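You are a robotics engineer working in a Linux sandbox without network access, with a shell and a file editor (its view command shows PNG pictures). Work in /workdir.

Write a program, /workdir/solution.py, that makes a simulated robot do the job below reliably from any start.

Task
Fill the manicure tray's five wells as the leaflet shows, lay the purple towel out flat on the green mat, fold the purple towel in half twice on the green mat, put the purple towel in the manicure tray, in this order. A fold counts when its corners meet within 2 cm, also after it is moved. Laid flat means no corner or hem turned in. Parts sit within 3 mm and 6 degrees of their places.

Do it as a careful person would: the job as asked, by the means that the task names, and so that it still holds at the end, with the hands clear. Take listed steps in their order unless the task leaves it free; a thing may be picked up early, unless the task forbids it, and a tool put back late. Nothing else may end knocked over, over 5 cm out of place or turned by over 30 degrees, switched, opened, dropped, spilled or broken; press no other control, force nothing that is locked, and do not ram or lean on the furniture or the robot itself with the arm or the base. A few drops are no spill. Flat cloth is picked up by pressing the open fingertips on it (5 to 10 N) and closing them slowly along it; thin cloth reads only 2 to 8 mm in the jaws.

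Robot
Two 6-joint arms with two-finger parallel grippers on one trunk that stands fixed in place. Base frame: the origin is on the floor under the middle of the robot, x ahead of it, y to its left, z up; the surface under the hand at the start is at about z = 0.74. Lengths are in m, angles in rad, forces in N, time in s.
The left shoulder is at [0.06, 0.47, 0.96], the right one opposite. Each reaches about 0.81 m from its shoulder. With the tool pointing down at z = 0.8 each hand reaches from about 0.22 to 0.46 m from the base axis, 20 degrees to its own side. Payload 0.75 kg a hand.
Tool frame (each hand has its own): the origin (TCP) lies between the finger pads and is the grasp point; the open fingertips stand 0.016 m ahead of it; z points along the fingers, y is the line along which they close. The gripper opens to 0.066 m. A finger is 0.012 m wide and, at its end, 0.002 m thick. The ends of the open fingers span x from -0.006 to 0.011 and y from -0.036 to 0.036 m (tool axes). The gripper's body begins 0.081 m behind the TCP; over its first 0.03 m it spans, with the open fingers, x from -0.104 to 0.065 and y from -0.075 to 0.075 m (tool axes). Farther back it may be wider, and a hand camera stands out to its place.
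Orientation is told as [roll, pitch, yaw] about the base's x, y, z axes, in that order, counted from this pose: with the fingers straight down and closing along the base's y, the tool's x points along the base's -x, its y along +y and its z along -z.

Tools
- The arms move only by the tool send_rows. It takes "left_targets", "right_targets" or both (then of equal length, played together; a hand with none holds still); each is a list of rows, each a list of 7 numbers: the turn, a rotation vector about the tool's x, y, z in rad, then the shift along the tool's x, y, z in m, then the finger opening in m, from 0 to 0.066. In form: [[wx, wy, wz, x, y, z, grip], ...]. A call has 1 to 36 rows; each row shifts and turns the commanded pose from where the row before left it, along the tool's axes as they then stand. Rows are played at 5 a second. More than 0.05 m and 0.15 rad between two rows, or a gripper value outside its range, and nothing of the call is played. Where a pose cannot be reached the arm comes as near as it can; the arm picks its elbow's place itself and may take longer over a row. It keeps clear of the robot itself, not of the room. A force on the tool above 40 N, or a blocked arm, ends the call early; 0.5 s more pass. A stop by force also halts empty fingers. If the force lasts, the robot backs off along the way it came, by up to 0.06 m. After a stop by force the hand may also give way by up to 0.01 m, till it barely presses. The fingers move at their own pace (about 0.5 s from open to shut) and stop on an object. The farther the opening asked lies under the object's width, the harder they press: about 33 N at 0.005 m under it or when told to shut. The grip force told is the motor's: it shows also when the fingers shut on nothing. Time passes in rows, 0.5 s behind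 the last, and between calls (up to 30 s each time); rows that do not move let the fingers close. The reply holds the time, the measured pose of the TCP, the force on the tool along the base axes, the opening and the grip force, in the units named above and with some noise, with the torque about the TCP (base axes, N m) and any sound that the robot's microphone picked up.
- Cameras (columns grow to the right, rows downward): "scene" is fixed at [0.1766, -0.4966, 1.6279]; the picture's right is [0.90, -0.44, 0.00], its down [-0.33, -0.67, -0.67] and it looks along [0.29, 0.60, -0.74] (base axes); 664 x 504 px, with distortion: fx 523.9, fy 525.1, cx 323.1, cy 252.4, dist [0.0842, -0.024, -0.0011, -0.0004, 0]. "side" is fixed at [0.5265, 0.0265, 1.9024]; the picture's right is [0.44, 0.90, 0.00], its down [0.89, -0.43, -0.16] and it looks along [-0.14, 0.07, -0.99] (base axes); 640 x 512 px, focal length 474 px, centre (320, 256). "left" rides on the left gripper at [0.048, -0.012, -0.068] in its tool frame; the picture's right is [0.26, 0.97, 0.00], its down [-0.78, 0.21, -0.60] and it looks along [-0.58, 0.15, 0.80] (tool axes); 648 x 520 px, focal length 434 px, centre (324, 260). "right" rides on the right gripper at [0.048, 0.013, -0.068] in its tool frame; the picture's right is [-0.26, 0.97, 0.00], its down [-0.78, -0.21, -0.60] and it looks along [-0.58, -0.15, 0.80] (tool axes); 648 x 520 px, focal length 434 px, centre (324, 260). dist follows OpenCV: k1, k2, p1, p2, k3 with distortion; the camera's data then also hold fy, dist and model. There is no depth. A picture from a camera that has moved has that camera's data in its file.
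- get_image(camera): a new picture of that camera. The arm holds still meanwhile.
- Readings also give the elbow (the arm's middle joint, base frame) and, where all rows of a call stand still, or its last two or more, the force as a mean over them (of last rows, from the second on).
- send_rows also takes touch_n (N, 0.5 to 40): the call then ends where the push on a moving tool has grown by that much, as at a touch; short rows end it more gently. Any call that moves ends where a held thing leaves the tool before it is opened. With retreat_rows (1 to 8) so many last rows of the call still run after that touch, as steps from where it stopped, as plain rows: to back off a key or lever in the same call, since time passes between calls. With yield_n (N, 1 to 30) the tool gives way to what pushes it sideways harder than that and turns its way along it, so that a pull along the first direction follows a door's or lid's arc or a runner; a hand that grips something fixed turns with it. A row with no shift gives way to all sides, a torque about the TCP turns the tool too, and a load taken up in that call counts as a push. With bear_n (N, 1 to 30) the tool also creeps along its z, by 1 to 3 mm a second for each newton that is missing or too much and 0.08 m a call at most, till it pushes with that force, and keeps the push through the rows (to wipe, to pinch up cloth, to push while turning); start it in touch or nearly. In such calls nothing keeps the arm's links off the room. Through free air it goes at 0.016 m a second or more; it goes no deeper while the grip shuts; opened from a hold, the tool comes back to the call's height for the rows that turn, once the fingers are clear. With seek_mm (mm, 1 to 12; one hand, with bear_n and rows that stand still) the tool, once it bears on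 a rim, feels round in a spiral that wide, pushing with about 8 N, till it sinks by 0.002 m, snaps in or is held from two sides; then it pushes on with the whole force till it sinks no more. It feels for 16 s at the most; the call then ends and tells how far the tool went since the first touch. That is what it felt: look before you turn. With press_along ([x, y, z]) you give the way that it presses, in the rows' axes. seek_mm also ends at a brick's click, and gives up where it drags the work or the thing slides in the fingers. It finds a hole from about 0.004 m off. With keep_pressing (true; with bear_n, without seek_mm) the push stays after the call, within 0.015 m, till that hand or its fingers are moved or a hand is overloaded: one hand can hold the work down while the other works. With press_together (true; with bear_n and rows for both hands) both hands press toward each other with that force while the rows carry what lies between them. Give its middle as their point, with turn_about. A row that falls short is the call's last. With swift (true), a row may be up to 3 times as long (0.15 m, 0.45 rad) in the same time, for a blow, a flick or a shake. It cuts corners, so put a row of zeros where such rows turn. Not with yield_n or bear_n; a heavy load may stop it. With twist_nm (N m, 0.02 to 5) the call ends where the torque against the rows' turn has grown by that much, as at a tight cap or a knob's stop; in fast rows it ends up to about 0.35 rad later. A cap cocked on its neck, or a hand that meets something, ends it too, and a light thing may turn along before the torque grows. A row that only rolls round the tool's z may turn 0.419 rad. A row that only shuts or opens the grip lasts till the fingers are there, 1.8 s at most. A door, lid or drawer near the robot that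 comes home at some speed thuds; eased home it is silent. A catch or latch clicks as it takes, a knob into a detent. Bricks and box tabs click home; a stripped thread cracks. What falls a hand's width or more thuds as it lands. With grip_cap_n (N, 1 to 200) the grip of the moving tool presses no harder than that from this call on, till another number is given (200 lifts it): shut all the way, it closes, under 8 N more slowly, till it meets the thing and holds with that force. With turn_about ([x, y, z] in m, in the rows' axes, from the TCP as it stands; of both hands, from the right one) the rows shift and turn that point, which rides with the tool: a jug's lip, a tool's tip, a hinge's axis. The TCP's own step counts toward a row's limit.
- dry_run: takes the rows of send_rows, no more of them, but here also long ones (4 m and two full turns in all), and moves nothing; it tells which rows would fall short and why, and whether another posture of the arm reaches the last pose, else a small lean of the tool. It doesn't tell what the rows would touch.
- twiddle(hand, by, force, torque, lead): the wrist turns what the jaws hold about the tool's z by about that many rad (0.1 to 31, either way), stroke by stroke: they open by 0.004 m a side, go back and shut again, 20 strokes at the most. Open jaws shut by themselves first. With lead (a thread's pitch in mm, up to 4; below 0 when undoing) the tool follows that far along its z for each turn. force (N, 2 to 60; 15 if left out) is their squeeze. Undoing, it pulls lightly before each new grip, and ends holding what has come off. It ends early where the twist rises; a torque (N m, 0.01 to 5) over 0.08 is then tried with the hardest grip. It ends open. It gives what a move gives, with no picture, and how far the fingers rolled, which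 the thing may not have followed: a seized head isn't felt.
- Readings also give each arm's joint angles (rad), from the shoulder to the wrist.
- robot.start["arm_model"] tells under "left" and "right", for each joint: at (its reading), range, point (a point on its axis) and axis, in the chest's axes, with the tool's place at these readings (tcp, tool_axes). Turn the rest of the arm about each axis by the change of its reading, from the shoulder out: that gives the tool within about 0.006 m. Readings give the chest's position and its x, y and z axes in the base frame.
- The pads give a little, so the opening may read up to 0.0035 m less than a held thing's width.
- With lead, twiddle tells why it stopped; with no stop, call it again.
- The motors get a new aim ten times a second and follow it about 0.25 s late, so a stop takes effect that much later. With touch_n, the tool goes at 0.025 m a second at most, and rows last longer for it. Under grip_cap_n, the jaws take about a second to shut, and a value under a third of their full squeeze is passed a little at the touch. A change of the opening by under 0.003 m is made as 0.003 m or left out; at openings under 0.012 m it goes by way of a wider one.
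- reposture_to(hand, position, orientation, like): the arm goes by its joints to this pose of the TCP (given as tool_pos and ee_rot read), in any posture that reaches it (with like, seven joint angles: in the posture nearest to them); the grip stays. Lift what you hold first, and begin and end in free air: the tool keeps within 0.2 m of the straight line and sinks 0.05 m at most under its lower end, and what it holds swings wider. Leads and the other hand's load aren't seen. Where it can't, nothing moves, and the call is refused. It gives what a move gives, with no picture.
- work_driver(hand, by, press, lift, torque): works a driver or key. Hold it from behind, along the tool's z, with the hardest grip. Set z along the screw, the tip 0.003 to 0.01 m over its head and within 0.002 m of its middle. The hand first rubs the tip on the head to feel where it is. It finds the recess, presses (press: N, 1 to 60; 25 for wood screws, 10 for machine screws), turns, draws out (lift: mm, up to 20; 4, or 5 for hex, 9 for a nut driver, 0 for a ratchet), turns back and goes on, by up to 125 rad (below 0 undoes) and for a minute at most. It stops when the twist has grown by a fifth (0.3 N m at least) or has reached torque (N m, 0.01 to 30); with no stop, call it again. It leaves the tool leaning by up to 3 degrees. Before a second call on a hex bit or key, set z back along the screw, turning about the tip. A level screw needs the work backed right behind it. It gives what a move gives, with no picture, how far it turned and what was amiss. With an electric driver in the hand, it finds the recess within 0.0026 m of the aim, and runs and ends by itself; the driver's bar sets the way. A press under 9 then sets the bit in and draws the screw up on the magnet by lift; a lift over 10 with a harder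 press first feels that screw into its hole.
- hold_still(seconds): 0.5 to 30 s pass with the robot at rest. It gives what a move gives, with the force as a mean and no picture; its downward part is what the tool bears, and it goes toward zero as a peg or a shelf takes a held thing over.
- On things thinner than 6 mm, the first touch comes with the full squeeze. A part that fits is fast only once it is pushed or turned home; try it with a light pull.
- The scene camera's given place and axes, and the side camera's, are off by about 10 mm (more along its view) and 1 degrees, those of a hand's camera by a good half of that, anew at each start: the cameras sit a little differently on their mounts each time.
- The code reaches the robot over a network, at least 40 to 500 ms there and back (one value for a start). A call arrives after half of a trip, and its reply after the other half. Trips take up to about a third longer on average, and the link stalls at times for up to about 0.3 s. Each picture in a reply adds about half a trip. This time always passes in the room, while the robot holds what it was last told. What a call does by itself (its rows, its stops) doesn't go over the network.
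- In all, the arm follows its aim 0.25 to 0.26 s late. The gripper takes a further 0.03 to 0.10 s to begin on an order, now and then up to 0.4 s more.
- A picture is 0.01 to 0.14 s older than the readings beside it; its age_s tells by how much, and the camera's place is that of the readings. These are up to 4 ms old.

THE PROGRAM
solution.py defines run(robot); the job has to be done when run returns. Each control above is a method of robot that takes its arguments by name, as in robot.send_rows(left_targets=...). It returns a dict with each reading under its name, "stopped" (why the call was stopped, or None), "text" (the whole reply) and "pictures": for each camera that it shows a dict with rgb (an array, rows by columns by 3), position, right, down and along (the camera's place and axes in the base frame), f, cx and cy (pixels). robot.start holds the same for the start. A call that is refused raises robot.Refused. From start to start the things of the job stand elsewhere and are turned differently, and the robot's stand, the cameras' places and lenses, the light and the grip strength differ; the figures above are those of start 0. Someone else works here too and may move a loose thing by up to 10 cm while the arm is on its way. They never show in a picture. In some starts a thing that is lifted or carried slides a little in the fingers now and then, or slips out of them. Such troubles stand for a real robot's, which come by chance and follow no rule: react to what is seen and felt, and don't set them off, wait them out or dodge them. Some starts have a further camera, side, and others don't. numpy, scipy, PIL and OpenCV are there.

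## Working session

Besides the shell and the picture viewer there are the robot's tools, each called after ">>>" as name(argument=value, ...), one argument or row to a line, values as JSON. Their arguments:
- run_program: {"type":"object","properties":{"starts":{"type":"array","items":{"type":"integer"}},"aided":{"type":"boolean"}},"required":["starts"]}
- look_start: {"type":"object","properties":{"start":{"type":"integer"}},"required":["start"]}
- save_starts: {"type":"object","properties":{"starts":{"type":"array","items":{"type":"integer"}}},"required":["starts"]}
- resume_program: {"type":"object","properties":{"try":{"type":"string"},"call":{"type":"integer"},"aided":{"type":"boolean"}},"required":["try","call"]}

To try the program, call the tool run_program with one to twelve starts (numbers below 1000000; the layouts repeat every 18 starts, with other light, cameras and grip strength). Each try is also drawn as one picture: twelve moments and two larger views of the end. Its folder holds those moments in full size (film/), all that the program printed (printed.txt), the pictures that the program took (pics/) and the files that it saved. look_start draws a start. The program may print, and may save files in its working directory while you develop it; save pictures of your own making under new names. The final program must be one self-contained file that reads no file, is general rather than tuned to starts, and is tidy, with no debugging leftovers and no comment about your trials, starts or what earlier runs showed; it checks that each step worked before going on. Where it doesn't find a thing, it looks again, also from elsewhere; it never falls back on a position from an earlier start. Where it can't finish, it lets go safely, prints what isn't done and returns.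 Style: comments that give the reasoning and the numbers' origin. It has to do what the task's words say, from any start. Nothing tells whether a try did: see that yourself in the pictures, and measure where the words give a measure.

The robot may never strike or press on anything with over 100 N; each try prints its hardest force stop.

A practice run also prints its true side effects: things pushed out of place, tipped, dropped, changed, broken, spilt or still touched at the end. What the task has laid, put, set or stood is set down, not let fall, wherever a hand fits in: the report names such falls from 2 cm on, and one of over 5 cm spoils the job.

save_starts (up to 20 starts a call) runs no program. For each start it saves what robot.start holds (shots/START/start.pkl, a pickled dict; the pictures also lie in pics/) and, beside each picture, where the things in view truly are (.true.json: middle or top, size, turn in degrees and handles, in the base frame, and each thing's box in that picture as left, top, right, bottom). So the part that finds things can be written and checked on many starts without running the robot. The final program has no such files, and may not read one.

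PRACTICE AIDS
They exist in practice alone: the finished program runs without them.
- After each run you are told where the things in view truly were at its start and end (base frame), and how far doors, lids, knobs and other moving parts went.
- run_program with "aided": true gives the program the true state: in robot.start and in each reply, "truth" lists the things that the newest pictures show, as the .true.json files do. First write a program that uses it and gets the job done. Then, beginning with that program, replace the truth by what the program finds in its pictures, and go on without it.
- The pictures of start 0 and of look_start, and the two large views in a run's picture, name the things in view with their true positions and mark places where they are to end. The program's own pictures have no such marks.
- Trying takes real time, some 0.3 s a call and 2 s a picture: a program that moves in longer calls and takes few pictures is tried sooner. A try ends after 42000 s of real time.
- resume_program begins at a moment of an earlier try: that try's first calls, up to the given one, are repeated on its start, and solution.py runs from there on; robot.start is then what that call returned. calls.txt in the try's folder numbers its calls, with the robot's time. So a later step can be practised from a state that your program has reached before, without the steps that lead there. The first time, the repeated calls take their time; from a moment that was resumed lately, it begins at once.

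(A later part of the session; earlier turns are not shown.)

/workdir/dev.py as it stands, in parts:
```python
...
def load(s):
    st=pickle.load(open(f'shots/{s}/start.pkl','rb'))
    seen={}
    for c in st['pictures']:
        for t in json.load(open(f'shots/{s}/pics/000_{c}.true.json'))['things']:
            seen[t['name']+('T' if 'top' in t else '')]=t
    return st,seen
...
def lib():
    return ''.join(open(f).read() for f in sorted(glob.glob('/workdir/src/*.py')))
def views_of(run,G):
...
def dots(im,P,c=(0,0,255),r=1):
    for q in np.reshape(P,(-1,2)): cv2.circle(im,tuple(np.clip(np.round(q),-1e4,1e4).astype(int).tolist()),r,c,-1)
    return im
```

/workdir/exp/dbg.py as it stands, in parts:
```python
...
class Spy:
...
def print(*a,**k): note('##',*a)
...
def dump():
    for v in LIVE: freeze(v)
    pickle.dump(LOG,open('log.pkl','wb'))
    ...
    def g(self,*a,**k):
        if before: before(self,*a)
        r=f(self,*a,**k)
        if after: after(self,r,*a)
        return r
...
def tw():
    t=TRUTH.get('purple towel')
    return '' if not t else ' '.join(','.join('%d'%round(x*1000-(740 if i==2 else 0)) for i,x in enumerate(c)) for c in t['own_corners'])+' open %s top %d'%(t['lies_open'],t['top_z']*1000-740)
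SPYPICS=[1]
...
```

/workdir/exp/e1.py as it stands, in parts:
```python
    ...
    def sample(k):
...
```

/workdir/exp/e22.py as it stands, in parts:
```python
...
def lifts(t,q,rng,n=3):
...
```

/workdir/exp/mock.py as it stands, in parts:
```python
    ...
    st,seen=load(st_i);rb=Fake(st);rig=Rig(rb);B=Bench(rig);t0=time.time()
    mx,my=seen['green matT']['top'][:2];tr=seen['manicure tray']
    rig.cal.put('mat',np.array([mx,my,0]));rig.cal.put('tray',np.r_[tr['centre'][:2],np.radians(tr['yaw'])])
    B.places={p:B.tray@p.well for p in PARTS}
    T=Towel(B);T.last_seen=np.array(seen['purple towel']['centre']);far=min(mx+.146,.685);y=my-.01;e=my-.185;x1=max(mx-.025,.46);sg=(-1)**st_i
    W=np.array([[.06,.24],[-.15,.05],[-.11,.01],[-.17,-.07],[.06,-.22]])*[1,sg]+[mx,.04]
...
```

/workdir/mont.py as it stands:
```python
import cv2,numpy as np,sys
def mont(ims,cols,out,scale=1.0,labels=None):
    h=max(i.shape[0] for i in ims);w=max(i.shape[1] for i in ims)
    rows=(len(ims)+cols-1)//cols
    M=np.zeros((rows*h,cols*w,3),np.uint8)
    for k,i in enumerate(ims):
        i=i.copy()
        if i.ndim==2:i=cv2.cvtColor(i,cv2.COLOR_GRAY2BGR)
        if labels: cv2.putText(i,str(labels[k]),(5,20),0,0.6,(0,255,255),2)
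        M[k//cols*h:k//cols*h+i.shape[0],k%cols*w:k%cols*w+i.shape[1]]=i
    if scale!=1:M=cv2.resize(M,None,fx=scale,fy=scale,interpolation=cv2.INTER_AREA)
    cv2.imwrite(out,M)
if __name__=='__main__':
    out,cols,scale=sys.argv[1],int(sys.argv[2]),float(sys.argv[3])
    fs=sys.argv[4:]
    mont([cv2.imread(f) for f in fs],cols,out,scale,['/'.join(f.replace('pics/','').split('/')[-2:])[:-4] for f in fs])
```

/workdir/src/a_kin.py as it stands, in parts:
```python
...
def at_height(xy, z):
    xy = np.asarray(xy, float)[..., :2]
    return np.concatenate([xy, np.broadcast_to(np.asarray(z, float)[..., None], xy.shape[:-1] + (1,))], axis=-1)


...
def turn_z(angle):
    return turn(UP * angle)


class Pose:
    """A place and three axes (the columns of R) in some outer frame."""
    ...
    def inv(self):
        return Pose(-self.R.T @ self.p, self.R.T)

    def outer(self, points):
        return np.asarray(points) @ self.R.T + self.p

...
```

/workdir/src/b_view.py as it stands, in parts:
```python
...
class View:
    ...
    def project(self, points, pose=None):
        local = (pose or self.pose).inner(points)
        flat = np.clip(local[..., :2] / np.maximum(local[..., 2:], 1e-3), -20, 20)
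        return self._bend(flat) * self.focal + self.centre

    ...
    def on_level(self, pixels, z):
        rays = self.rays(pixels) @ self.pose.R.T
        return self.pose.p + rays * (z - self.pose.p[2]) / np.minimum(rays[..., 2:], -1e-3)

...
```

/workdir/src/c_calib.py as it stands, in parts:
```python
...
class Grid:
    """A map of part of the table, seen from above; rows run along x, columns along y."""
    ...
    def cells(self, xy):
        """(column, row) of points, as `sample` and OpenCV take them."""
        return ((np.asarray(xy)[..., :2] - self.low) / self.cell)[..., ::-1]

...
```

View /workdir/v/m.png

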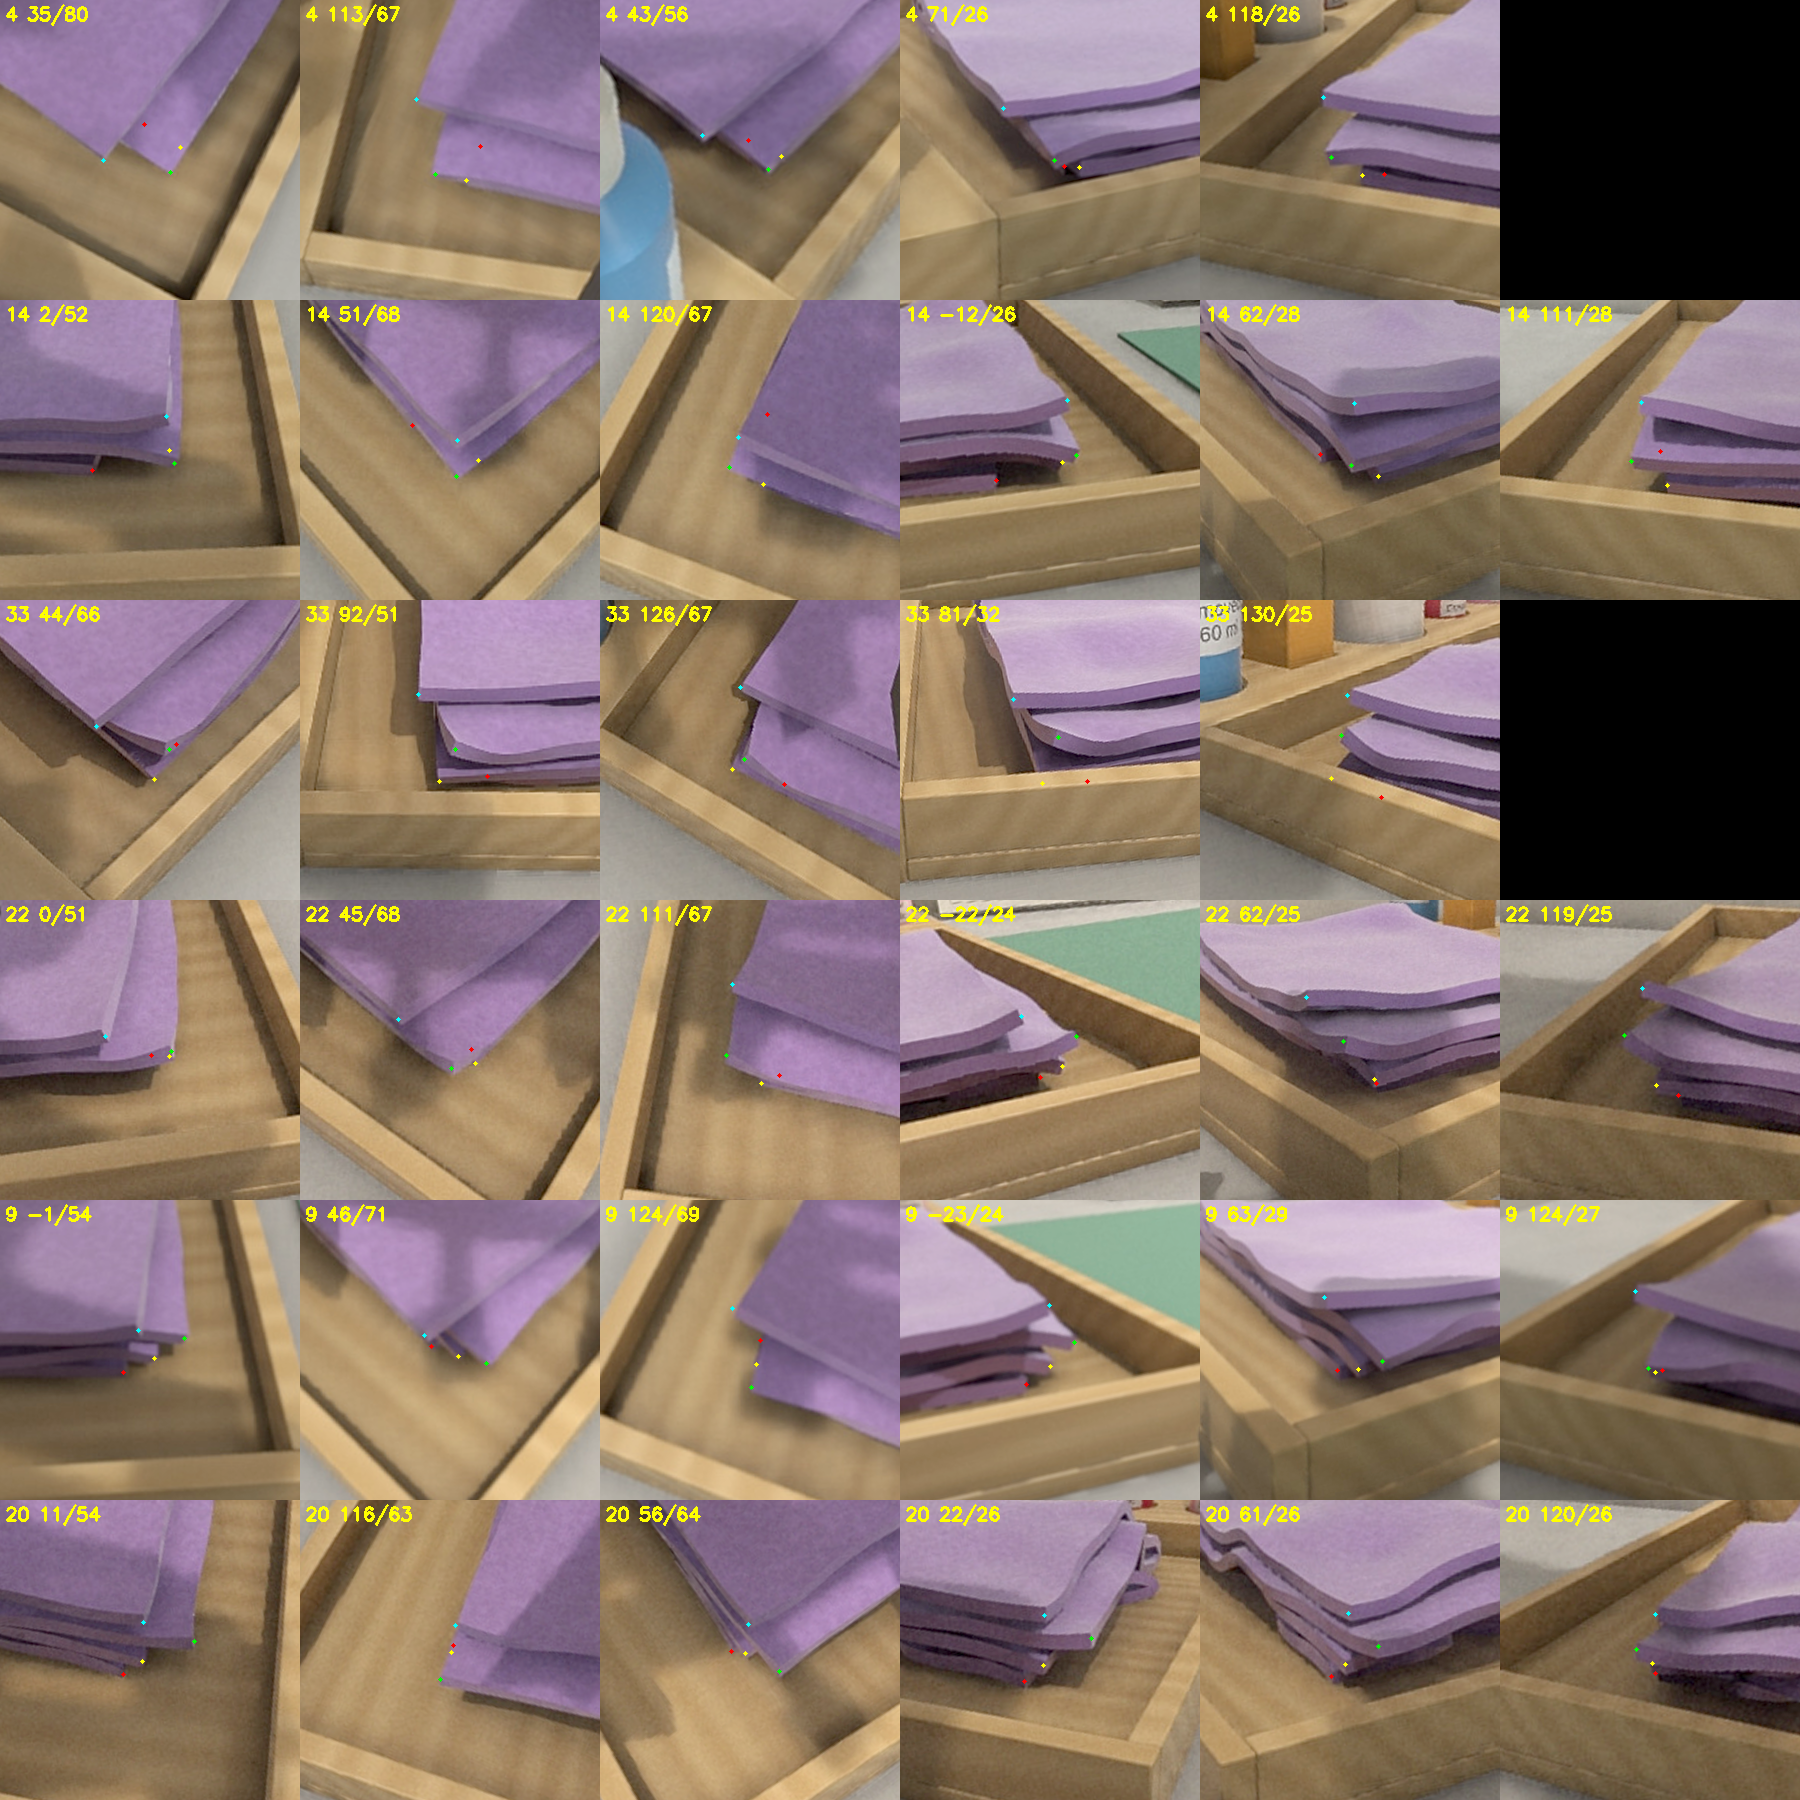

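```bash
cd /workdir && cat > exp/lf2.py <<'E'
import pickle,glob,numpy as np
from scipy.spatial.distance import pdist
f=lambda P:' '.join(','.join('%d'%round(x) for x in p) for p in np.atleast_2d(P))
for r in sorted(glob.glob('runs/100_*/lifts.pkl')):
    for d in pickle.load(open(r,'rb')):
        if 'down' not in d: continue
        b=d['before'];s='%s %s L%.2f B%d %s'%(r[14:16],'T' if d['stow'] else 'm',d['P']['LEAN'],d['P']['BULGE']*1000,'i%d'%d['i'])
        s+=' down '+f(d['down']['D'][:,:2])+' z%d'%d['down']['z']
        if 'up' in d: s+=' | upz '+f(d['up']['D'][:,2])+' w%.1f'%d['up']['w']
        if 'after' in d:
            a=d['after'];
            c=(a-a[1])-(b-b[1]);c2=(a-a[1])[:,::-1]-(b-b[1]);c=c if abs(c).sum()<abs(c2).sum() else c2
            s+=' | ch '+f(c[[0,2,3]])+' | %d>%d'%(pdist(b).max(),pdist(a).max())+' land '+f(d['land'])
        if 'sides' in d: s+=' s '+f(d['sides'])+' g '+f(d['gap'])
        print(s,d.get('err','')[:22])
E
python3 - < exp/lf2.py
```

```text
69 T L0.25 B15 i0 down 14,4 15,-7 6,-13 14,5 z-1 | upz 3,22,41,42 w9.0 | ch -2,-3 3,0 -1,-2 | 18>18 land -25,1 s 152,199,147,208 g -9,4 
69 T L0.25 B15 i0 down 11,-1 9,-9 5,-7 13,7 z-1 | upz 8,27,41,45 w9.4 | ch 5,6 -4,2 -4,2 | 15>20 land -24,7 s 156,193,145,201 g -6,4 
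72 T L0.50 B0 i0 down 5,3 11,-1 6,-7 21,7 z-2 | upz 4,10,45,42 w10.1 | ch 2,7 -2,2 -11,0 | 18>20 land -21,1 s 141,182,143,192 g -6,5 
72 T L0.50 B15 i0 down 11,4 6,2 6,-7 17,5 z-2 | upz 4,12,22,42 w9.4 | ch -4,2 -4,-2 -11,-6 | 15>16 land -22,4 s 150,188,145,209 g -8,4 
74 T L0.50 B0 i0 down 5,7 6,-10 4,-10 15,-6 z-1 | upz 4,7,46,44 w10.1 | ch -3,5 1,-4 -4,-5 | 16>26 land -24,-9 s 149,186,156,172 g -9,6 
76 T L0.50 B0 i0 down 16,15 9,-2 3,1 10,3 z1 | upz 2,5,13,43 w8.8 | ch 0,4 -5,1 -4,-4 | 18>21 land -17,6 s 143,190,144,203 g -3,5 
78 m L0.50 B15 i0 down 18,-11 8,-6 3,-2 16,3 z0 | upz -36,2,3,33 w7.9 its bottom layer was l
78 m L0.25 B0 i0 down 14,-5 8,-1 2,-1 21,4 z0 | upz 1,6,8,41 w10.8 | ch -6,8 2,-3 -3,-6 | 18>20 land -21,2 s 145,198,148,188 g -8,9 
78 m L0.25 B0 i1 down 21,5 13,-2 5,-6 22,3 z0 | upz 2,6,13,41 w9.7 | ch 0,1 5,2 2,-1 | 20>19 land -17,1 s 148,201,146,188 g -7,8 
78 T L0.50 B15 i2 down 17,7 6,0 5,-8 16,3 z0 | upz 2,4,9,47 w10.4 s 146,198,153,170 g -4,6 it does not lie neatly
78 T L0.50 B0 i0 down 17,2 15,-1 9,-3 24,1 z0 | upz 3,9,40,41 w9.0 | ch -2,1 4,-6 -3,-5 | 13>18 land -7,-7 s 130,179,152,181 g -4,8 
78 T L0.25 B0 i0 down 17,-3 13,1 8,6 26,12 z0 | upz 2,7,21,39 w9.0 | ch -2,5 -1,3 -7,0 | 18>19 land -17,13 s 149,197,148,201 g -6,5 
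79 m L0.25 B15 i0 down 12,3 9,1 7,-9 21,-4 z0 | upz 3,8,22,40 w9.9 | ch 1,-2 6,3 2,4 | 13>14 land -21,10 s 153,202,146,188 g -11,5 
79 m L0.25 B0 i1 down 5,1 4,1 7,-12 20,-2 z0 | upz 4,10,39,41 w11.1 | ch -3,3 -1,10 -3,13 | 14>21 land -32,2 s 148,206,146,200 g -6,9 
79 T L0.25 B0 i2 down 9,2 6,-1 18,-7 30,4 z0 | upz 1,7,33,33 w10.5 s 147,177,145,206 g -4,15 it does not lie neatly
79 m L0.50 B0 i0 down 13,5 8,-4 6,-10 15,-1 z0 | upz 9,12,42,47 w9.1 | ch 2,14 3,6 2,4 | 16>24 land -17,-3 s 149,200,145,192 g -8,2 
81 T L0.50 B0 i0 down 13,-3 9,-1 5,-4 23,4 z-1 | upz 4,10,19,42 w9.5 | ch -2,1 -1,4 -7,0 | 18>14 land -31,-22 s 189,145,208,143 g -7,3 
81 m L0.25 B15 i0 down 15,-4 11,1 9,0 20,11 z-1 | upz 5,12,32,41 w8.8 | ch -2,9 3,-1 -2,0 | 17>19 land -22,2 s 146,199,147,195 g -4,4 
81 m L0.50 B0 i1 down 15,-3 7,-5 3,-9 16,8 z-1 | upz 3,8,46,44 w9.5 | ch 1,-8 3,1 1,0 | 19>19 land -22,-3 s 148,199,147,195 g -5,2 
81 T L0.50 B0 i2 down 8,-2 4,1 3,-6 13,11 z-1 | upz 4,9,48,48 w11.2 | ch 8,4 -1,4 -2,2 | 19>20 land -28,-7 s 191,146,197,142 g -5,4 
85 m L0.25 B15 i0 down 13,4 14,-13 7,-5 20,-2 z0 | upz 10,7,40,40 w9.0 | ch -4,4 1,0 -3,0 | 16>22 land -20,-5 s 156,195,148,199 g -7,3 
85 m L0.25 B15 i1 down 11,5 12,-17 5,-10 16,-3 z0 | upz 8,-2,45,45 w10.5 | ch 3,1 1,7 -5,10 | 22>23 land -46,-3 s 147,199,145,204 g -5,4 
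85 T L0.25 B15 i2 down 9,12 6,-8 6,1 16,13 z0 | upz 5,4,44,47 w11.3 | ch 1,0 -1,2 -5,2 | 23>27 land -38,12 s 198,154,206,152 g -9,6 
85 m L0.50 B0 i0 down 18,3 11,0 6,-3 20,-7 z0 | upz 3,8,40,36 w9.7 | ch -3,7 8,-5 5,-8 | 16>29 land -14,-5 s 151,197,150,189 g -11,3 
```

```bash
cd /workdir && grep -B3 'neatly' runs/100_*/notes.txt | grep oblong | sed 's/runs.100_start//; s/.notes.txt//' | cut -c1-100
```

```text
68-[494 822s v163] oblong [140.9 183.2 146.2 210.8] gap [-10.3   6.7]
68-[676 1191s v202] oblong [155.  194.5 158.6 198. ] gap [-7. 10.]
68-[858 1560s v243] oblong [162.  194.2 156.7 205.9] gap [-10.9   1.3]
68-[1038 1916s v282] oblong [162.9 191.8 160.7 197. ] gap [-7.3  4.7]
68-[1224 2289s v321] oblong [160.4 197.7 159.4 201. ] gap [-6.4  2.5]
69-[768 1362s v222] oblong [141.6 195.1 152.5 214. ] gap [-6.7  5.3]
69-[1307 2387s v343] oblong [159.6 189.6 146.6 204.3] gap [-6.8  3.5]
72-[649 1203s v182] oblong [148.  194.4 152.5 211.3] gap [-7.9  2.5]
72-[1078 2060s v272] oblong [160.3 190.8 162.1 201.9] gap [-3.7  6.8]
73-[491 1004s v163] oblong [161.2 195.4 152.  204.4] gap [-8.1  3. ]
73-[952 2063s v261] oblong [153.5 192.8 146.9 214.4] gap [-9.5  3.5]
74-[784 1401s v221] oblong [153.9 193.6 149.  210.5] gap [-8.4  1.7]
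74-[979 1767s v264] oblong [149.9 189.1 147.1 210.5] gap [-11.7   8.2]
74-[1168 2131s v303] oblong [153.7 198.5 151.7 215.6] gap [-6.7  1.4]
76-[707 1410s v201] oblong [151.7 192.4 147.9 211.6] gap [-6.2  1.3]
76-[887 1793s v238] oblong [150.6 192.1 148.8 212.3] gap [-8.9  3.6]
76-[1176 2395s v299] oblong [160.8 190.6 159.7 201. ] gap [-5.6  7.9]
78-[830 1597s v244] oblong [146.  197.7 152.9 169.9] gap [-3.5  5.6]
79-[635 1260s v201] oblong [147.1 177.3 145.5 205.9] gap [-3.6 15.4]
79-[1116 2320s v308] oblong [160.7 190.5 147.6 200.1] gap [-7.9  2.3]
85-[923 1638s v256] oblong [145.9 194.5 149.9 210.2] gap [-8.3  6.3]
```

```bash
cd /workdir && cat > exp/pk.py <<'E'
from dev import *
exec(lib())
ims=[];lab=[]
for a in os.environ['A'].split():
    if '_' in a: V=views_of(a.replace('_','_start'),globals());r=a;continue
    v=V[int(a)];t=v.e['truth'];x=v.e['x'][v.e['slot']['mat']];W=Pose([x[0],x[1],.74],turn_z(x[2]))@Pose(at_height(t['green matT']['top'],.74),np.eye(3)).inv()
    c=W.outer(t['purple towel']['centre']);H=float(os.environ.get('H',.135));g=Grid(c-H,c+H,H/190)
    im=sample(v.bgr,v.project(at_height(g.xy,.758))).astype(np.uint8)
    for k,p in enumerate(W.outer(t['purple towel']['own_corners'])): dots(im,g.cells(v.on_level(v.project(p),.758)),(0,255,255),2)
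    ims.append(im[::-1,::-1][:380,:380].copy());lab.append(r+' '+a)
mont(ims,int(os.environ.get('C',4)),'v/m.png',1,lab)
E
A="100_76 199 200 236 237 100_85 254 255 100_72 180 181 100_69 341 342 100_73 259 260 100_74 219 220 301 302" python3 - < exp/pk.py
```

```text
(no output)
```

View /workdir/v/m.png

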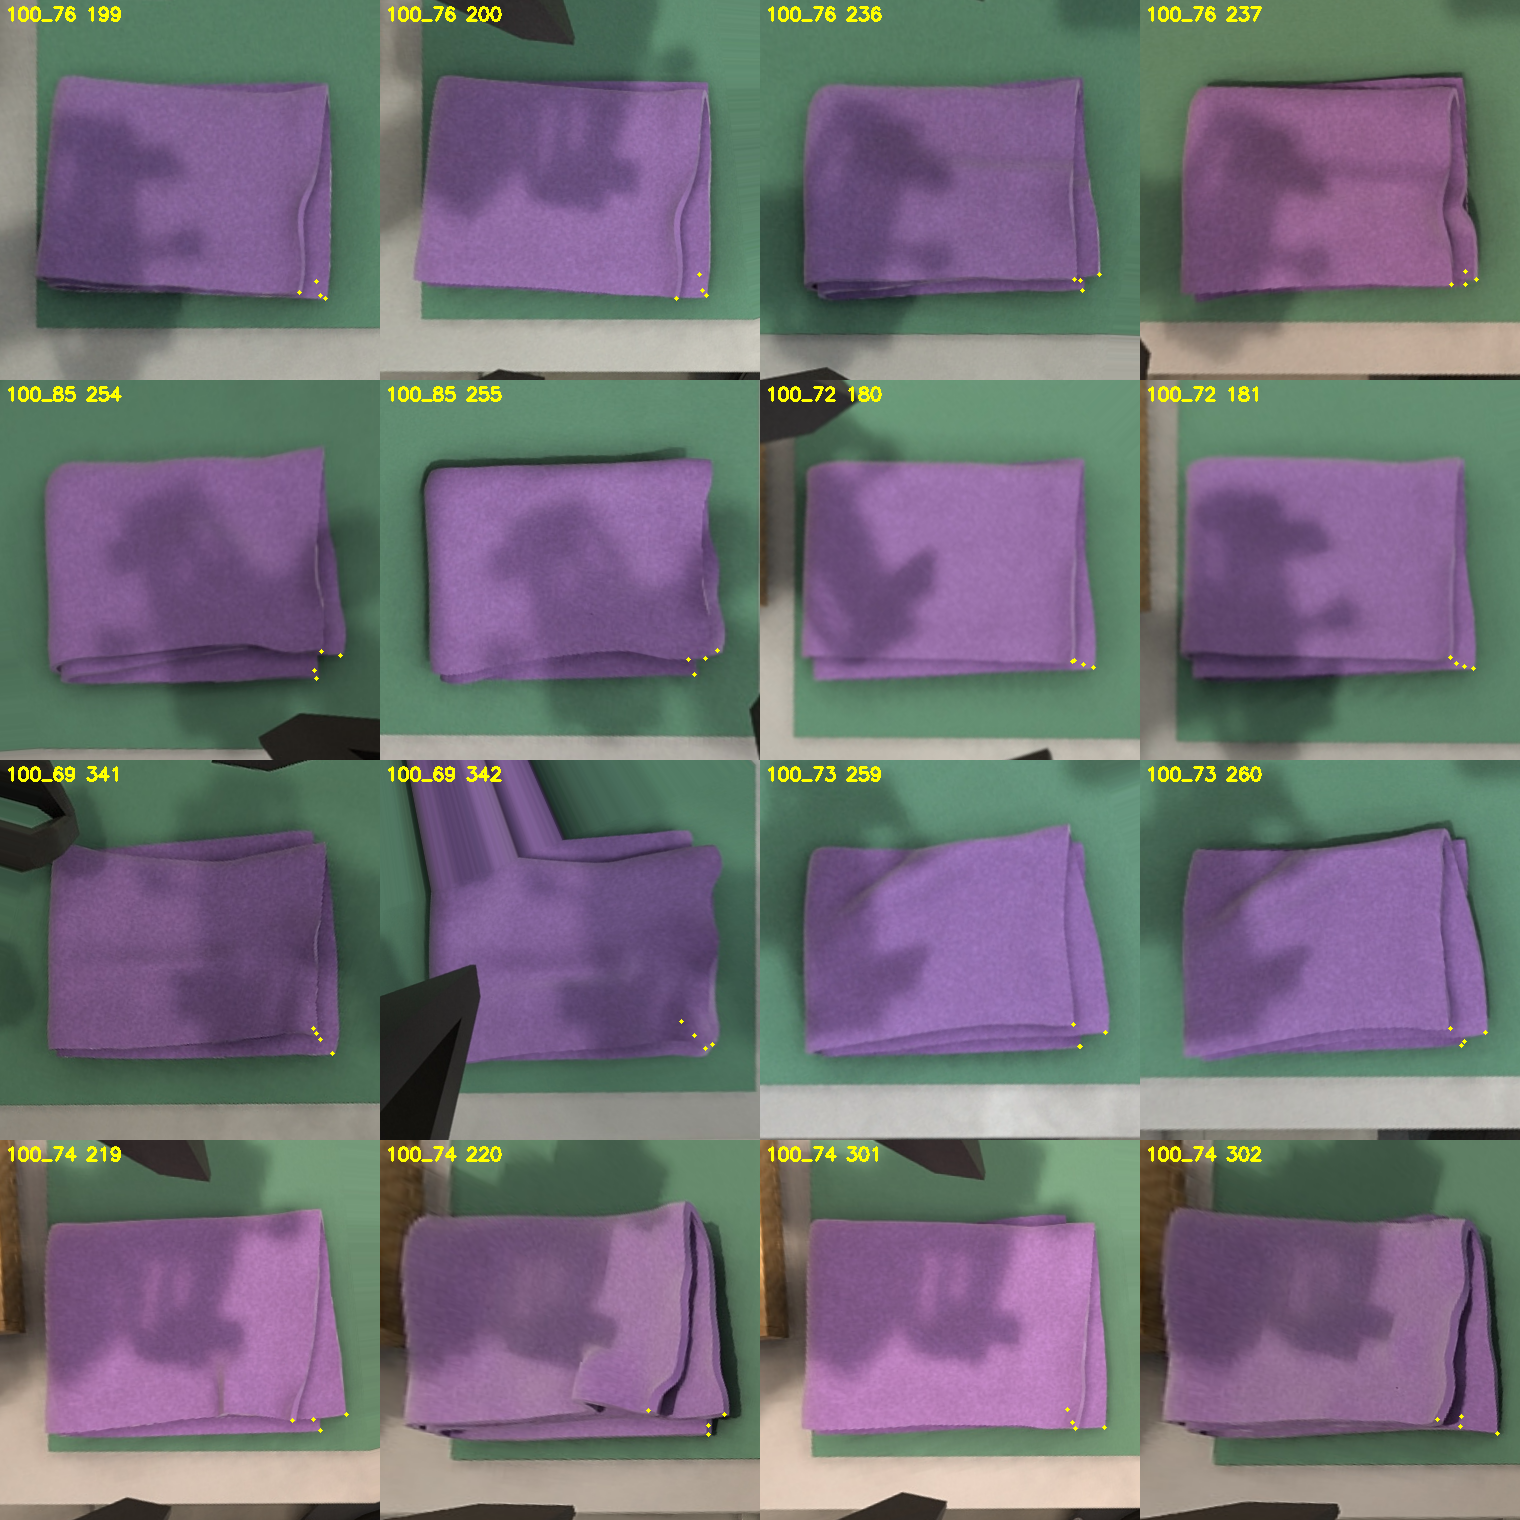

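```bash
cd /workdir && cat > exp/tb.py <<'E'
import re,glob,numpy as np,collections,os
D=collections.defaultdict(list)
for f in sorted(glob.glob('runs/%s_*/notes.txt'%os.environ.get('R','100'))):
    if 'start70' in f or 'start71' in f: continue
    last=None;seq='';h=0
    for l in open(f):
        if '] hang ' in l: h+=1;seq+=' %d'%(float(re.search(r'L ([\d.]+)',l)[1])*100)
        if '##' in l: seq+='#'
        m=re.match(r'\[\d+ (\d+)s v(\d+)\] CKPT (\w+)',l)
        if m:
            t=int(m[1])
            if last: D[last[0]].append((t-last[1],int(m[2])-last[2]))
            last=(m[3],t,int(m[2]));seq+={'open_out':' O','spread':' S','fold_lengthwise':' F|'}.get(m[3],'')
    print(f[14:16],seq)
for k,v in D.items(): print(k,len(v),np.mean(v,0).round(),np.median(v,0),np.sum(v,0))
E
python3 - < exp/tb.py; awk -F'[][ ]' '$2>=497 && $2<=660' runs/100_start72/notes.txt | grep -v 'reg ' | cut -c1-60
```

```text
68 # O 48 S F|# O 22 40 48 S F|# O 24 41 45 S F|# O 24 42 48 S F|# O 24 42 46 S F|#
69  O 34 42 48 S F|# O 21 37 41 47 S F|# O 23 48 O 43 47 O 48 S F| O 23 39 48 S S F|#
72  O 47 S S F| O 27 46 S F|# O 27 48 S F| O 23 41 47 S F|# O 28 48 S F|
73 # O 42 48 S F|# O 23 43 48 S F| O 22 38 40# O 44 48 S F|# O 21#
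74  O 48 S F| O 22 43 43 46 S# O 31 48 S F|# O 23 40 48 S F|# O 23 43 48 S F|#
76  O 33 42 48 S F|# O 41 47 S F|# O 28 42 48 S F|# O 22 25 42 42 41 48 S S F|#
78  O 33 48 S F|# O 35 45 S F|# O 28 45 S F| O 41 48 S F|
79 # O 32 46 S S F|# O# O 48 S F|# O 23# O 19# O 46 O 48 S F|#
81  O 46 S F|# O 41 40 48 S F| O 21 25 42 45 S F|
85  O 30 47 S F| O 22 25 42 42 41 43# O 48 S F|# O 22 23 39 46 S F|
open_out 47 [157.  18.] [144.  16.] [7379  851]
spread 43 [52.  4.] [53.  4.] [2255  178]
fold_lengthwise 38 [48.  4.] [47.5  4. ] [1838  158]
fold_across 36 [69.  6.] [67.  5.] [2482  206]
draw_near 22 [140.  19.] [142.5  21. ] [3084  420]
[504 898s v155] hang left L 0.272 nip [435.7  30.5 534.3] 43
[509 910s v157] footprint 0.0551 354,323:75 539,231:100 465,
[516 922s v157]    down r w37.4 nip[461 -75   5] miss[ -3  -
[517 925s v157]    shut r w4.0 nip[456 -66   6] miss[-12   1
[518 926s v157]    up r w4.0 nip[441 -70  35] miss[ 3  5 12]
[520 930s v157]    open l w24.5 nip[436 189  48] miss[-6  2 
[530 945s v161] hang right L 0.469 nip [433.7 -26.9 530.5] 5
[535 957s v163] footprint 0.0984 160,-749:81 479,81:102 457,
[541 967s v163]    down l w39.6 nip[474  70   3] miss[ -2   
[542 970s v163]    shut l w3.6 nip[468  62   3] miss[-10   0
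[543 972s v163]    up l w3.6 nip[460  65  33] miss[-2 -3 14]
[545 978s v163]    stretched l w3.6 nip[235 257 286] miss[-5
[546 984s v163]    draped l w3.6 nip[524 256  27] miss[-3  0
[547 986s v163]    open l w21.6 nip[524 256  27] miss[-3  0 
[552 996s v165] footprint 0.0696 290,121:96 522,-193:97 535,
[555 1003s v167] footprint 0.0693 522,-193:94 290,121:97 533
[555 1003s v167] free_hem ({'left': array([301. , 116.7, 758
[555 1003s v167] CKPT spread
[563 1016s v167]    down l w37.4 nip[303 118   3] miss[-1  2
[564 1020s v167]    shut l w3.6 nip[317 112   3] miss[ 3  4 
[565 1022s v167]    up l w3.6 nip[321 119  37] miss[-1 -3 10
[567 1028s v167]    stretched l w3.6 nip[233 340 332] miss[-
[568 1035s v167]    draped l w3.6 nip[589 339  28] miss[-4  
[569 1037s v167]    open l w21.6 nip[590 339  28] miss[-5  0
[575 1051s v169] footprint 0.1156 627,-41:85 330,-51:93 609,
[578 1056s v171] footprint 0.1182 623,-39:94 322,343:96 609,
[578 1056s v171] flat? True [327.  -52.1] [624.7 -41.2] [612
[578 1056s v171] RESULT F -0.008 0.014 0.0
[578 1056s v171] RESULT hand -1
[578 1056s v171] quad [327.  -52.1] [624.7 -41.2] [612.7 353
[578 1056s v171] CKPT fold_lengthwise
[586 1069s v171]    down r w36.0 nip[473 -19   7] miss[ -6  
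[587 1076s v171]    shut r w6.5 nip[475 -17   8] miss[ -7  -
[588 1077s v171]    up r w5.8 nip[465 -23  40] miss[ 3 -2  7
[589 1082s v171]    hung l w3.6 nip[235 355 175] miss[-5  0 
[591 1090s v171]    open l w21.6 nip[464 353  21] miss[-3  2
[596 1101s v173] footprint 0.0587 477,373:86 340,-19:102 340
[600 1111s v175] footprint 0.0580 473,371:94 479,-9:100 340,
[600 1111s v175] oblong [143.8 391.4 142.6 396.6] gap [-11.2
[600 1111s v175] RESULT fold1 A 2,6 B 6,6 | 3,6,6 1,0,10 0,3
[600 1111s v175] quad [337.1 -21.6] [480.7 -14.2] [477.9 377
[600 1111s v175] CKPT fold_across
[612 1130s v175]    down l w50.8 nip[391 359   3] miss[-2  1
[613 1134s v175]    shut l w6.1 nip[394 338   6] miss[-5 -3 
[614 1136s v175]    up l w6.1 nip[389 336  42] miss[0 0 7] 
[620 1143s v176]    high l w5.8 nip[406 134 172] miss[-5 -4 
[624 1152s v178] footprint 0.0766 328,464:15 603,826:21 475,
[630 1164s v178]    laid l w5.8 nip[384  35  27] miss[0 0 0]
[631 1166s v178]    open l w23.8 nip[383  35  27] miss[0 0 0
[636 1176s v180] footprint 0.0299 477,-9:92 334,-19:94 465,1
[636 1176s v180] oblong [146.1 192.4 150.4 208.3] gap [-7.2 
[636 1176s v180] RESULT fold2 A 3,6 B 5,16 B-A -2,-1 SPREAD 
[636 1176s v180] quad [332.9 -22.6] [478.5 -10.9] [470.7 181
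[636 1176s v180] CKPT draw_near
[647 1201s v181] footprint 0.0304 473,192:94 332,184:101 467
[649 1203s v182] footprint 0.0305 473,192:94 332,184:98 467,
[649 1203s v182] oblong [148.  194.4 152.5 211.3] gap [-7.9 
[649 1203s v182] ## it does not lie neatly folded
[650 1204s v182]    open l w65.5 nip[284 232 308] miss[-3 -1
[656 1216s v184] footprint 0.0311 336,190:96 479,202:107 473
[656 1216s v184] flat? False [332.7 192. ] [479.8 194. ] [48
[656 1216s v184] CKPT open_out
```

```bash
cd /workdir && cat > exp/f3.py <<'E'
import re,glob,numpy as np,os,pickle
np.set_printoptions(precision=1,suppress=True,linewidth=200)
from dev import *
exec(lib())
num=lambda s:np.array(re.findall(r'-?\d+\.?\d*',s),float)
R=[]
for f in sorted(sum((glob.glob('runs/%s_*/notes.txt'%r) for r in os.environ.get('R','091 100').split()),[])):
    L=pickle.load(open(f[:-9]+'log.pkl','rb'));d=None;q=None
    def tc(i):
        e=L[i];x=e['x'][e['slot']['mat']];t=e['truth'];W=Pose([x[0],x[1],.74],turn_z(x[2]))@Pose(at_height(t['green matT']['top'],.74),np.eye(3)).inv()
        return W.outer(t['purple towel']['own_corners'])*1000
    for l in open(f):
        m=re.match(r'\[\d+ \d+s v(\d+)\]',l)
        if not m: continue
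        v=int(m[1])
        if '] quad' in l: q=num(l.split('quad')[1]).reshape(4,2)
        if 'CKPT fold_across' in l: d=dict(run=f[5:16],q=q,v0=v,C0=tc(v-1))
        if d is None: continue
        if '##' in l: d=None;continue
        m=re.search(r'\]\s+(down|shut|up|high|laid) l w([\d.]+) nip\[([^]]*)\]',l)
        if m:
            d[m[1]]=num(m[3]);d['w'+m[1]]=float(m[2])
            if m[1]=='high': d['Ch']=tc(v);d['vh']=v
        if '] oblong' in l and 'laid' in d:
            o=L[v-1]['truth']['order'];d.update(C1=tc(v-1)[o],C0=d['C0'][o],Ch=d['Ch'][o],v1=v,sides=num(l.split('oblong')[1]));R.append(d);d=None
pickle.dump(R,open('f3.pkl','wb'));print(len(R))
E
python3 - < exp/f3.py; cat > exp/f4.py <<'E'
import pickle,numpy as np
from scipy.spatial.distance import pdist
R=pickle.load(open('f3.pkl','rb'))
f=lambda P:' '.join(','.join('%d'%round(x) for x in p) for p in np.atleast_2d(P))
MX=dict(zip(range(18),'nmffmmnnmmmfmnfnmn'));X=[]
for d in R:
    C0,Ch,C1=d['C0'][:,:2],d['Ch'],d['C1'][:,:2]
    row=np.r_[d['laid'][:2]-C1[:2].min(0),d['laid'][:2]-C1[2:].min(0),C1[1]-C0[1],d['down'][0]-C0[2:,0].min(),d['down'][1]-C0[2,1],d['down'][1]-C0[3,1],d['high'][0]-Ch[2:,0].min(),(C1[2:]-C1[:2]).mean(0),C1[3,1]-C1[2,1]];X.append(row)
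    if d['run'][:3]=='100':print(d['run'][9:],MX[int(d['run'][9:])%18],d['v1'],'nip-A',f(row[:2]),'nip-B',f(row[2:4]),'Amoved',f(row[4:6]),'grab',f(row[6:9]),'high',f(row[9]),'B-A',f(row[10:12]),'b',f(row[12]),'w',d['wup'],d['wlaid'],'z',d['laid'][2])
X=np.array(X);np.set_printoptions(precision=1,suppress=True,linewidth=200);print(np.median(X,0));print(X.std(0));print(1.48*np.median(abs(X-np.median(X,0)),0));np.set_printoptions(precision=2);print(np.corrcoef(X.T)[[2,3,10,11]])
E
python3 - < exp/f4.py
```

```text
75
68 f 161 nip-A 56,49 nip-B 45,56 Amoved -3,3 grab 59,-17,-22 high 63 B-A 12,-3 b 15 w 6.3 5.9 z 28.0
68 f 202 nip-A 56,49 nip-B 42,80 Amoved -2,1 grab 59,-24,-14 high 33 B-A 28,-28 b 17 w 6.7 6.3 z 31.0
68 f 243 nip-A 53,52 nip-B 53,56 Amoved -3,5 grab 58,-14,-21 high 46 B-A -6,0 b 13 w 6.3 6.3 z 29.0
68 f 282 nip-A 52,49 nip-B 54,51 Amoved -2,5 grab 58,-14,-19 high 43 B-A -6,1 b 10 w 6.7 6.7 z 25.0
68 f 319 nip-A 52,49 nip-B 51,55 Amoved -1,0 grab 56,-16,-23 high 35 B-A -4,-1 b 12 w 7.0 6.7 z 29.0
69 n 156 nip-A 53,50 nip-B 55,62 Amoved -4,2 grab 56,-14,-22 high 39 B-A -1,-8 b 14 w 6.0 6.0 z 28.0
69 n 220 nip-A 53,47 nip-B 52,71 Amoved -3,2 grab 56,-13,-20 high 37 B-A 2,-19 b 14 w 6.0 6.0 z 30.0
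69 n 281 nip-A 52,48 nip-B 59,52 Amoved -2,6 grab 58,-10,-21 high 47 B-A -5,-1 b 12 w 5.8 5.6 z 27.0
69 n 343 nip-A 51,48 nip-B 61,57 Amoved -2,4 grab 54,-10,-18 high 50 B-A -8,-3 b 16 w 6.1 5.4 z 29.0
72 n 141 nip-A 52,47 nip-B 57,54 Amoved -3,5 grab 59,-17,-24 high 42 B-A 5,0 b 23 w 6.1 5.4 z 28.0
72 n 180 nip-A 51,49 nip-B 53,55 Amoved -5,7 grab 56,-14,-19 high 48 B-A -2,-1 b 16 w 6.1 5.8 z 27.0
72 n 213 nip-A 54,50 nip-B 49,56 Amoved -2,4 grab 57,-15,-9 high 41 B-A 3,1 b 17 w 9.4 9.4 z 28.0
72 n 270 nip-A 51,51 nip-B 54,56 Amoved -5,11 grab 58,-10,-19 high 51 B-A -5,-11 b 7 w 6.5 6.5 z 28.0
72 n 303 nip-A 53,50 nip-B 50,55 Amoved -4,6 grab 57,-8,-16 high 51 B-A 4,-2 b 13 w 6.1 5.8 z 28.0
73 m 163 nip-A 50,53 nip-B 52,56 Amoved -2,3 grab 56,-13,-14 high 43 B-A -6,5 b 20 w 7.1 6.5 z 28.0
73 m 200 nip-A 52,56 nip-B 52,62 Amoved 0,-4 grab 53,-10,-18 high 44 B-A -5,-3 b 14 w 8.5 8.2 z 23.0
73 m 261 nip-A 50,46 nip-B 40,63 Amoved -4,6 grab 54,-9,-10 high 53 B-A 13,-5 b 24 w 8.8 9.2 z 22.0
74 f 138 nip-A 58,48 nip-B 45,51 Amoved -5,3 grab 56,-14,-23 high 58 B-A 8,-2 b 10 w 6.2 5.5 z 29.0
74 f 217 nip-A 52,47 nip-B 44,66 Amoved -1,2 grab 56,-15,-22 high 41 B-A 7,-4 b 36 w 4.9 4.6 z 29.0
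74 f 260 nip-A 53,46 nip-B 39,67 Amoved -3,2 grab 56,-13,-12 high 40 B-A 15,-12 b 22 w 10.0 10.0 z 25.0
74 f 299 nip-A 53,49 nip-B 56,72 Amoved -4,2 grab 58,-15,-21 high 58 B-A -6,-17 b 17 w 6.0 5.9 z 29.0
76 m 147 nip-A 53,47 nip-B 48,50 Amoved -5,5 grab 56,-4,-20 high 48 B-A 1,-8 b 5 w 5.9 5.9 z 30.0
76 m 199 nip-A 55,36 nip-B 58,39 Amoved -7,17 grab 52,-14,-20 high 54 B-A -7,5 b 18 w 5.9 5.9 z 21.0
76 m 238 nip-A 52,46 nip-B 47,55 Amoved -3,4 grab 55,-15,-19 high 51 B-A 2,-1 b 17 w 6.3 5.9 z 38.0
76 m 297 nip-A 49,46 nip-B 54,54 Amoved -3,12 grab 56,-16,-16 high 43 B-A -5,-2 b 15 w 8.0 7.3 z 28.0
78 n 162 nip-A 52,43 nip-B 59,47 Amoved -3,5 grab 57,-12,-20 high 55 B-A -10,1 b 16 w 6.1 5.4 z 32.0
78 n 204 nip-A 50,47 nip-B 53,54 Amoved -3,4 grab 56,-17,-19 high 48 B-A -4,1 b 17 w 6.1 5.4 z 30.0
78 n 275 nip-A 51,49 nip-B 52,57 Amoved -4,3 grab 54,-12,-18 high 52 B-A 1,-3 b 13 w 6.5 6.5 z 26.0
78 n 325 nip-A 55,49 nip-B 63,52 Amoved -5,6 grab 53,-14,-18 high 55 B-A -10,5 b 16 w 6.5 6.5 z 25.0
79 n 162 nip-A 56,48 nip-B 48,57 Amoved -4,5 grab 55,-17,-20 high 52 B-A 9,-5 b 12 w 6.8 6.6 z 21.0
79 n 237 nip-A 52,50 nip-B 48,56 Amoved -3,3 grab 54,-8,-20 high 53 B-A 4,-6 b 8 w 6.6 6.2 z 27.0
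79 n 308 nip-A 52,48 nip-B 58,48 Amoved -3,5 grab 57,-16,-20 high 48 B-A -12,4 b 15 w 11.1 11.1 z 27.0
81 m 136 nip-A 49,51 nip-B 49,58 Amoved -3,5 grab 54,-13,-17 high 51 B-A -1,0 b 17 w 6.1 5.4 z 27.0
81 m 194 nip-A 51,52 nip-B 54,57 Amoved -3,3 grab 54,-13,-17 high 50 B-A -5,2 b 15 w 6.1 6.1 z 27.0
81 m 289 nip-A 49,49 nip-B 53,51 Amoved -1,4 grab 60,-15,-17 high 43 B-A 2,6 b 16 w 9.2 8.8 z 27.0
85 n 150 nip-A 53,46 nip-B 50,48 Amoved -4,6 grab 55,-12,-16 high 44 B-A -2,-2 b 10 w 6.6 6.2 z 28.0
85 n 256 nip-A 55,44 nip-B 39,61 Amoved -3,3 grab 54,-15,-16 high 59 B-A 12,-9 b 17 w 6.2 6.2 z 29.0
85 n 299 nip-A 51,47 nip-B 51,54 Amoved -5,4 grab 58,-7,-17 high 36 B-A 5,-8 b 7 w 6.6 5.5 z 29.0
[ 51.7  48.5  51.9  54.6  -3.    4.   55.3 -13.6 -18.4  50.5  -1.   -0.   15.9]
[1.9 2.7 5.8 6.6 1.5 2.8 1.9 3.2 3.  7.5 7.7 6.6 4.8]
[1.5 2.  6.  5.  1.5 1.5 1.9 2.7 2.9 8.7 8.1 5.9 4.3]
[[-0.23  0.14  1.   -0.35  0.1   0.13  0.08  0.08 -0.32 -0.05 -0.86  0.32 -0.19]
 [ 0.08  0.11 -0.35  1.    0.02 -0.31  0.22 -0.27  0.14 -0.17  0.45 -0.82  0.41]
 [ 0.45 -0.18 -0.86  0.45 -0.15 -0.14  0.08 -0.17  0.24  0.02  1.   -0.47  0.15]
 [-0.23  0.17  0.32 -0.82  0.19  0.11 -0.26  0.11 -0.01  0.08 -0.47  1.   -0.04]]
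```

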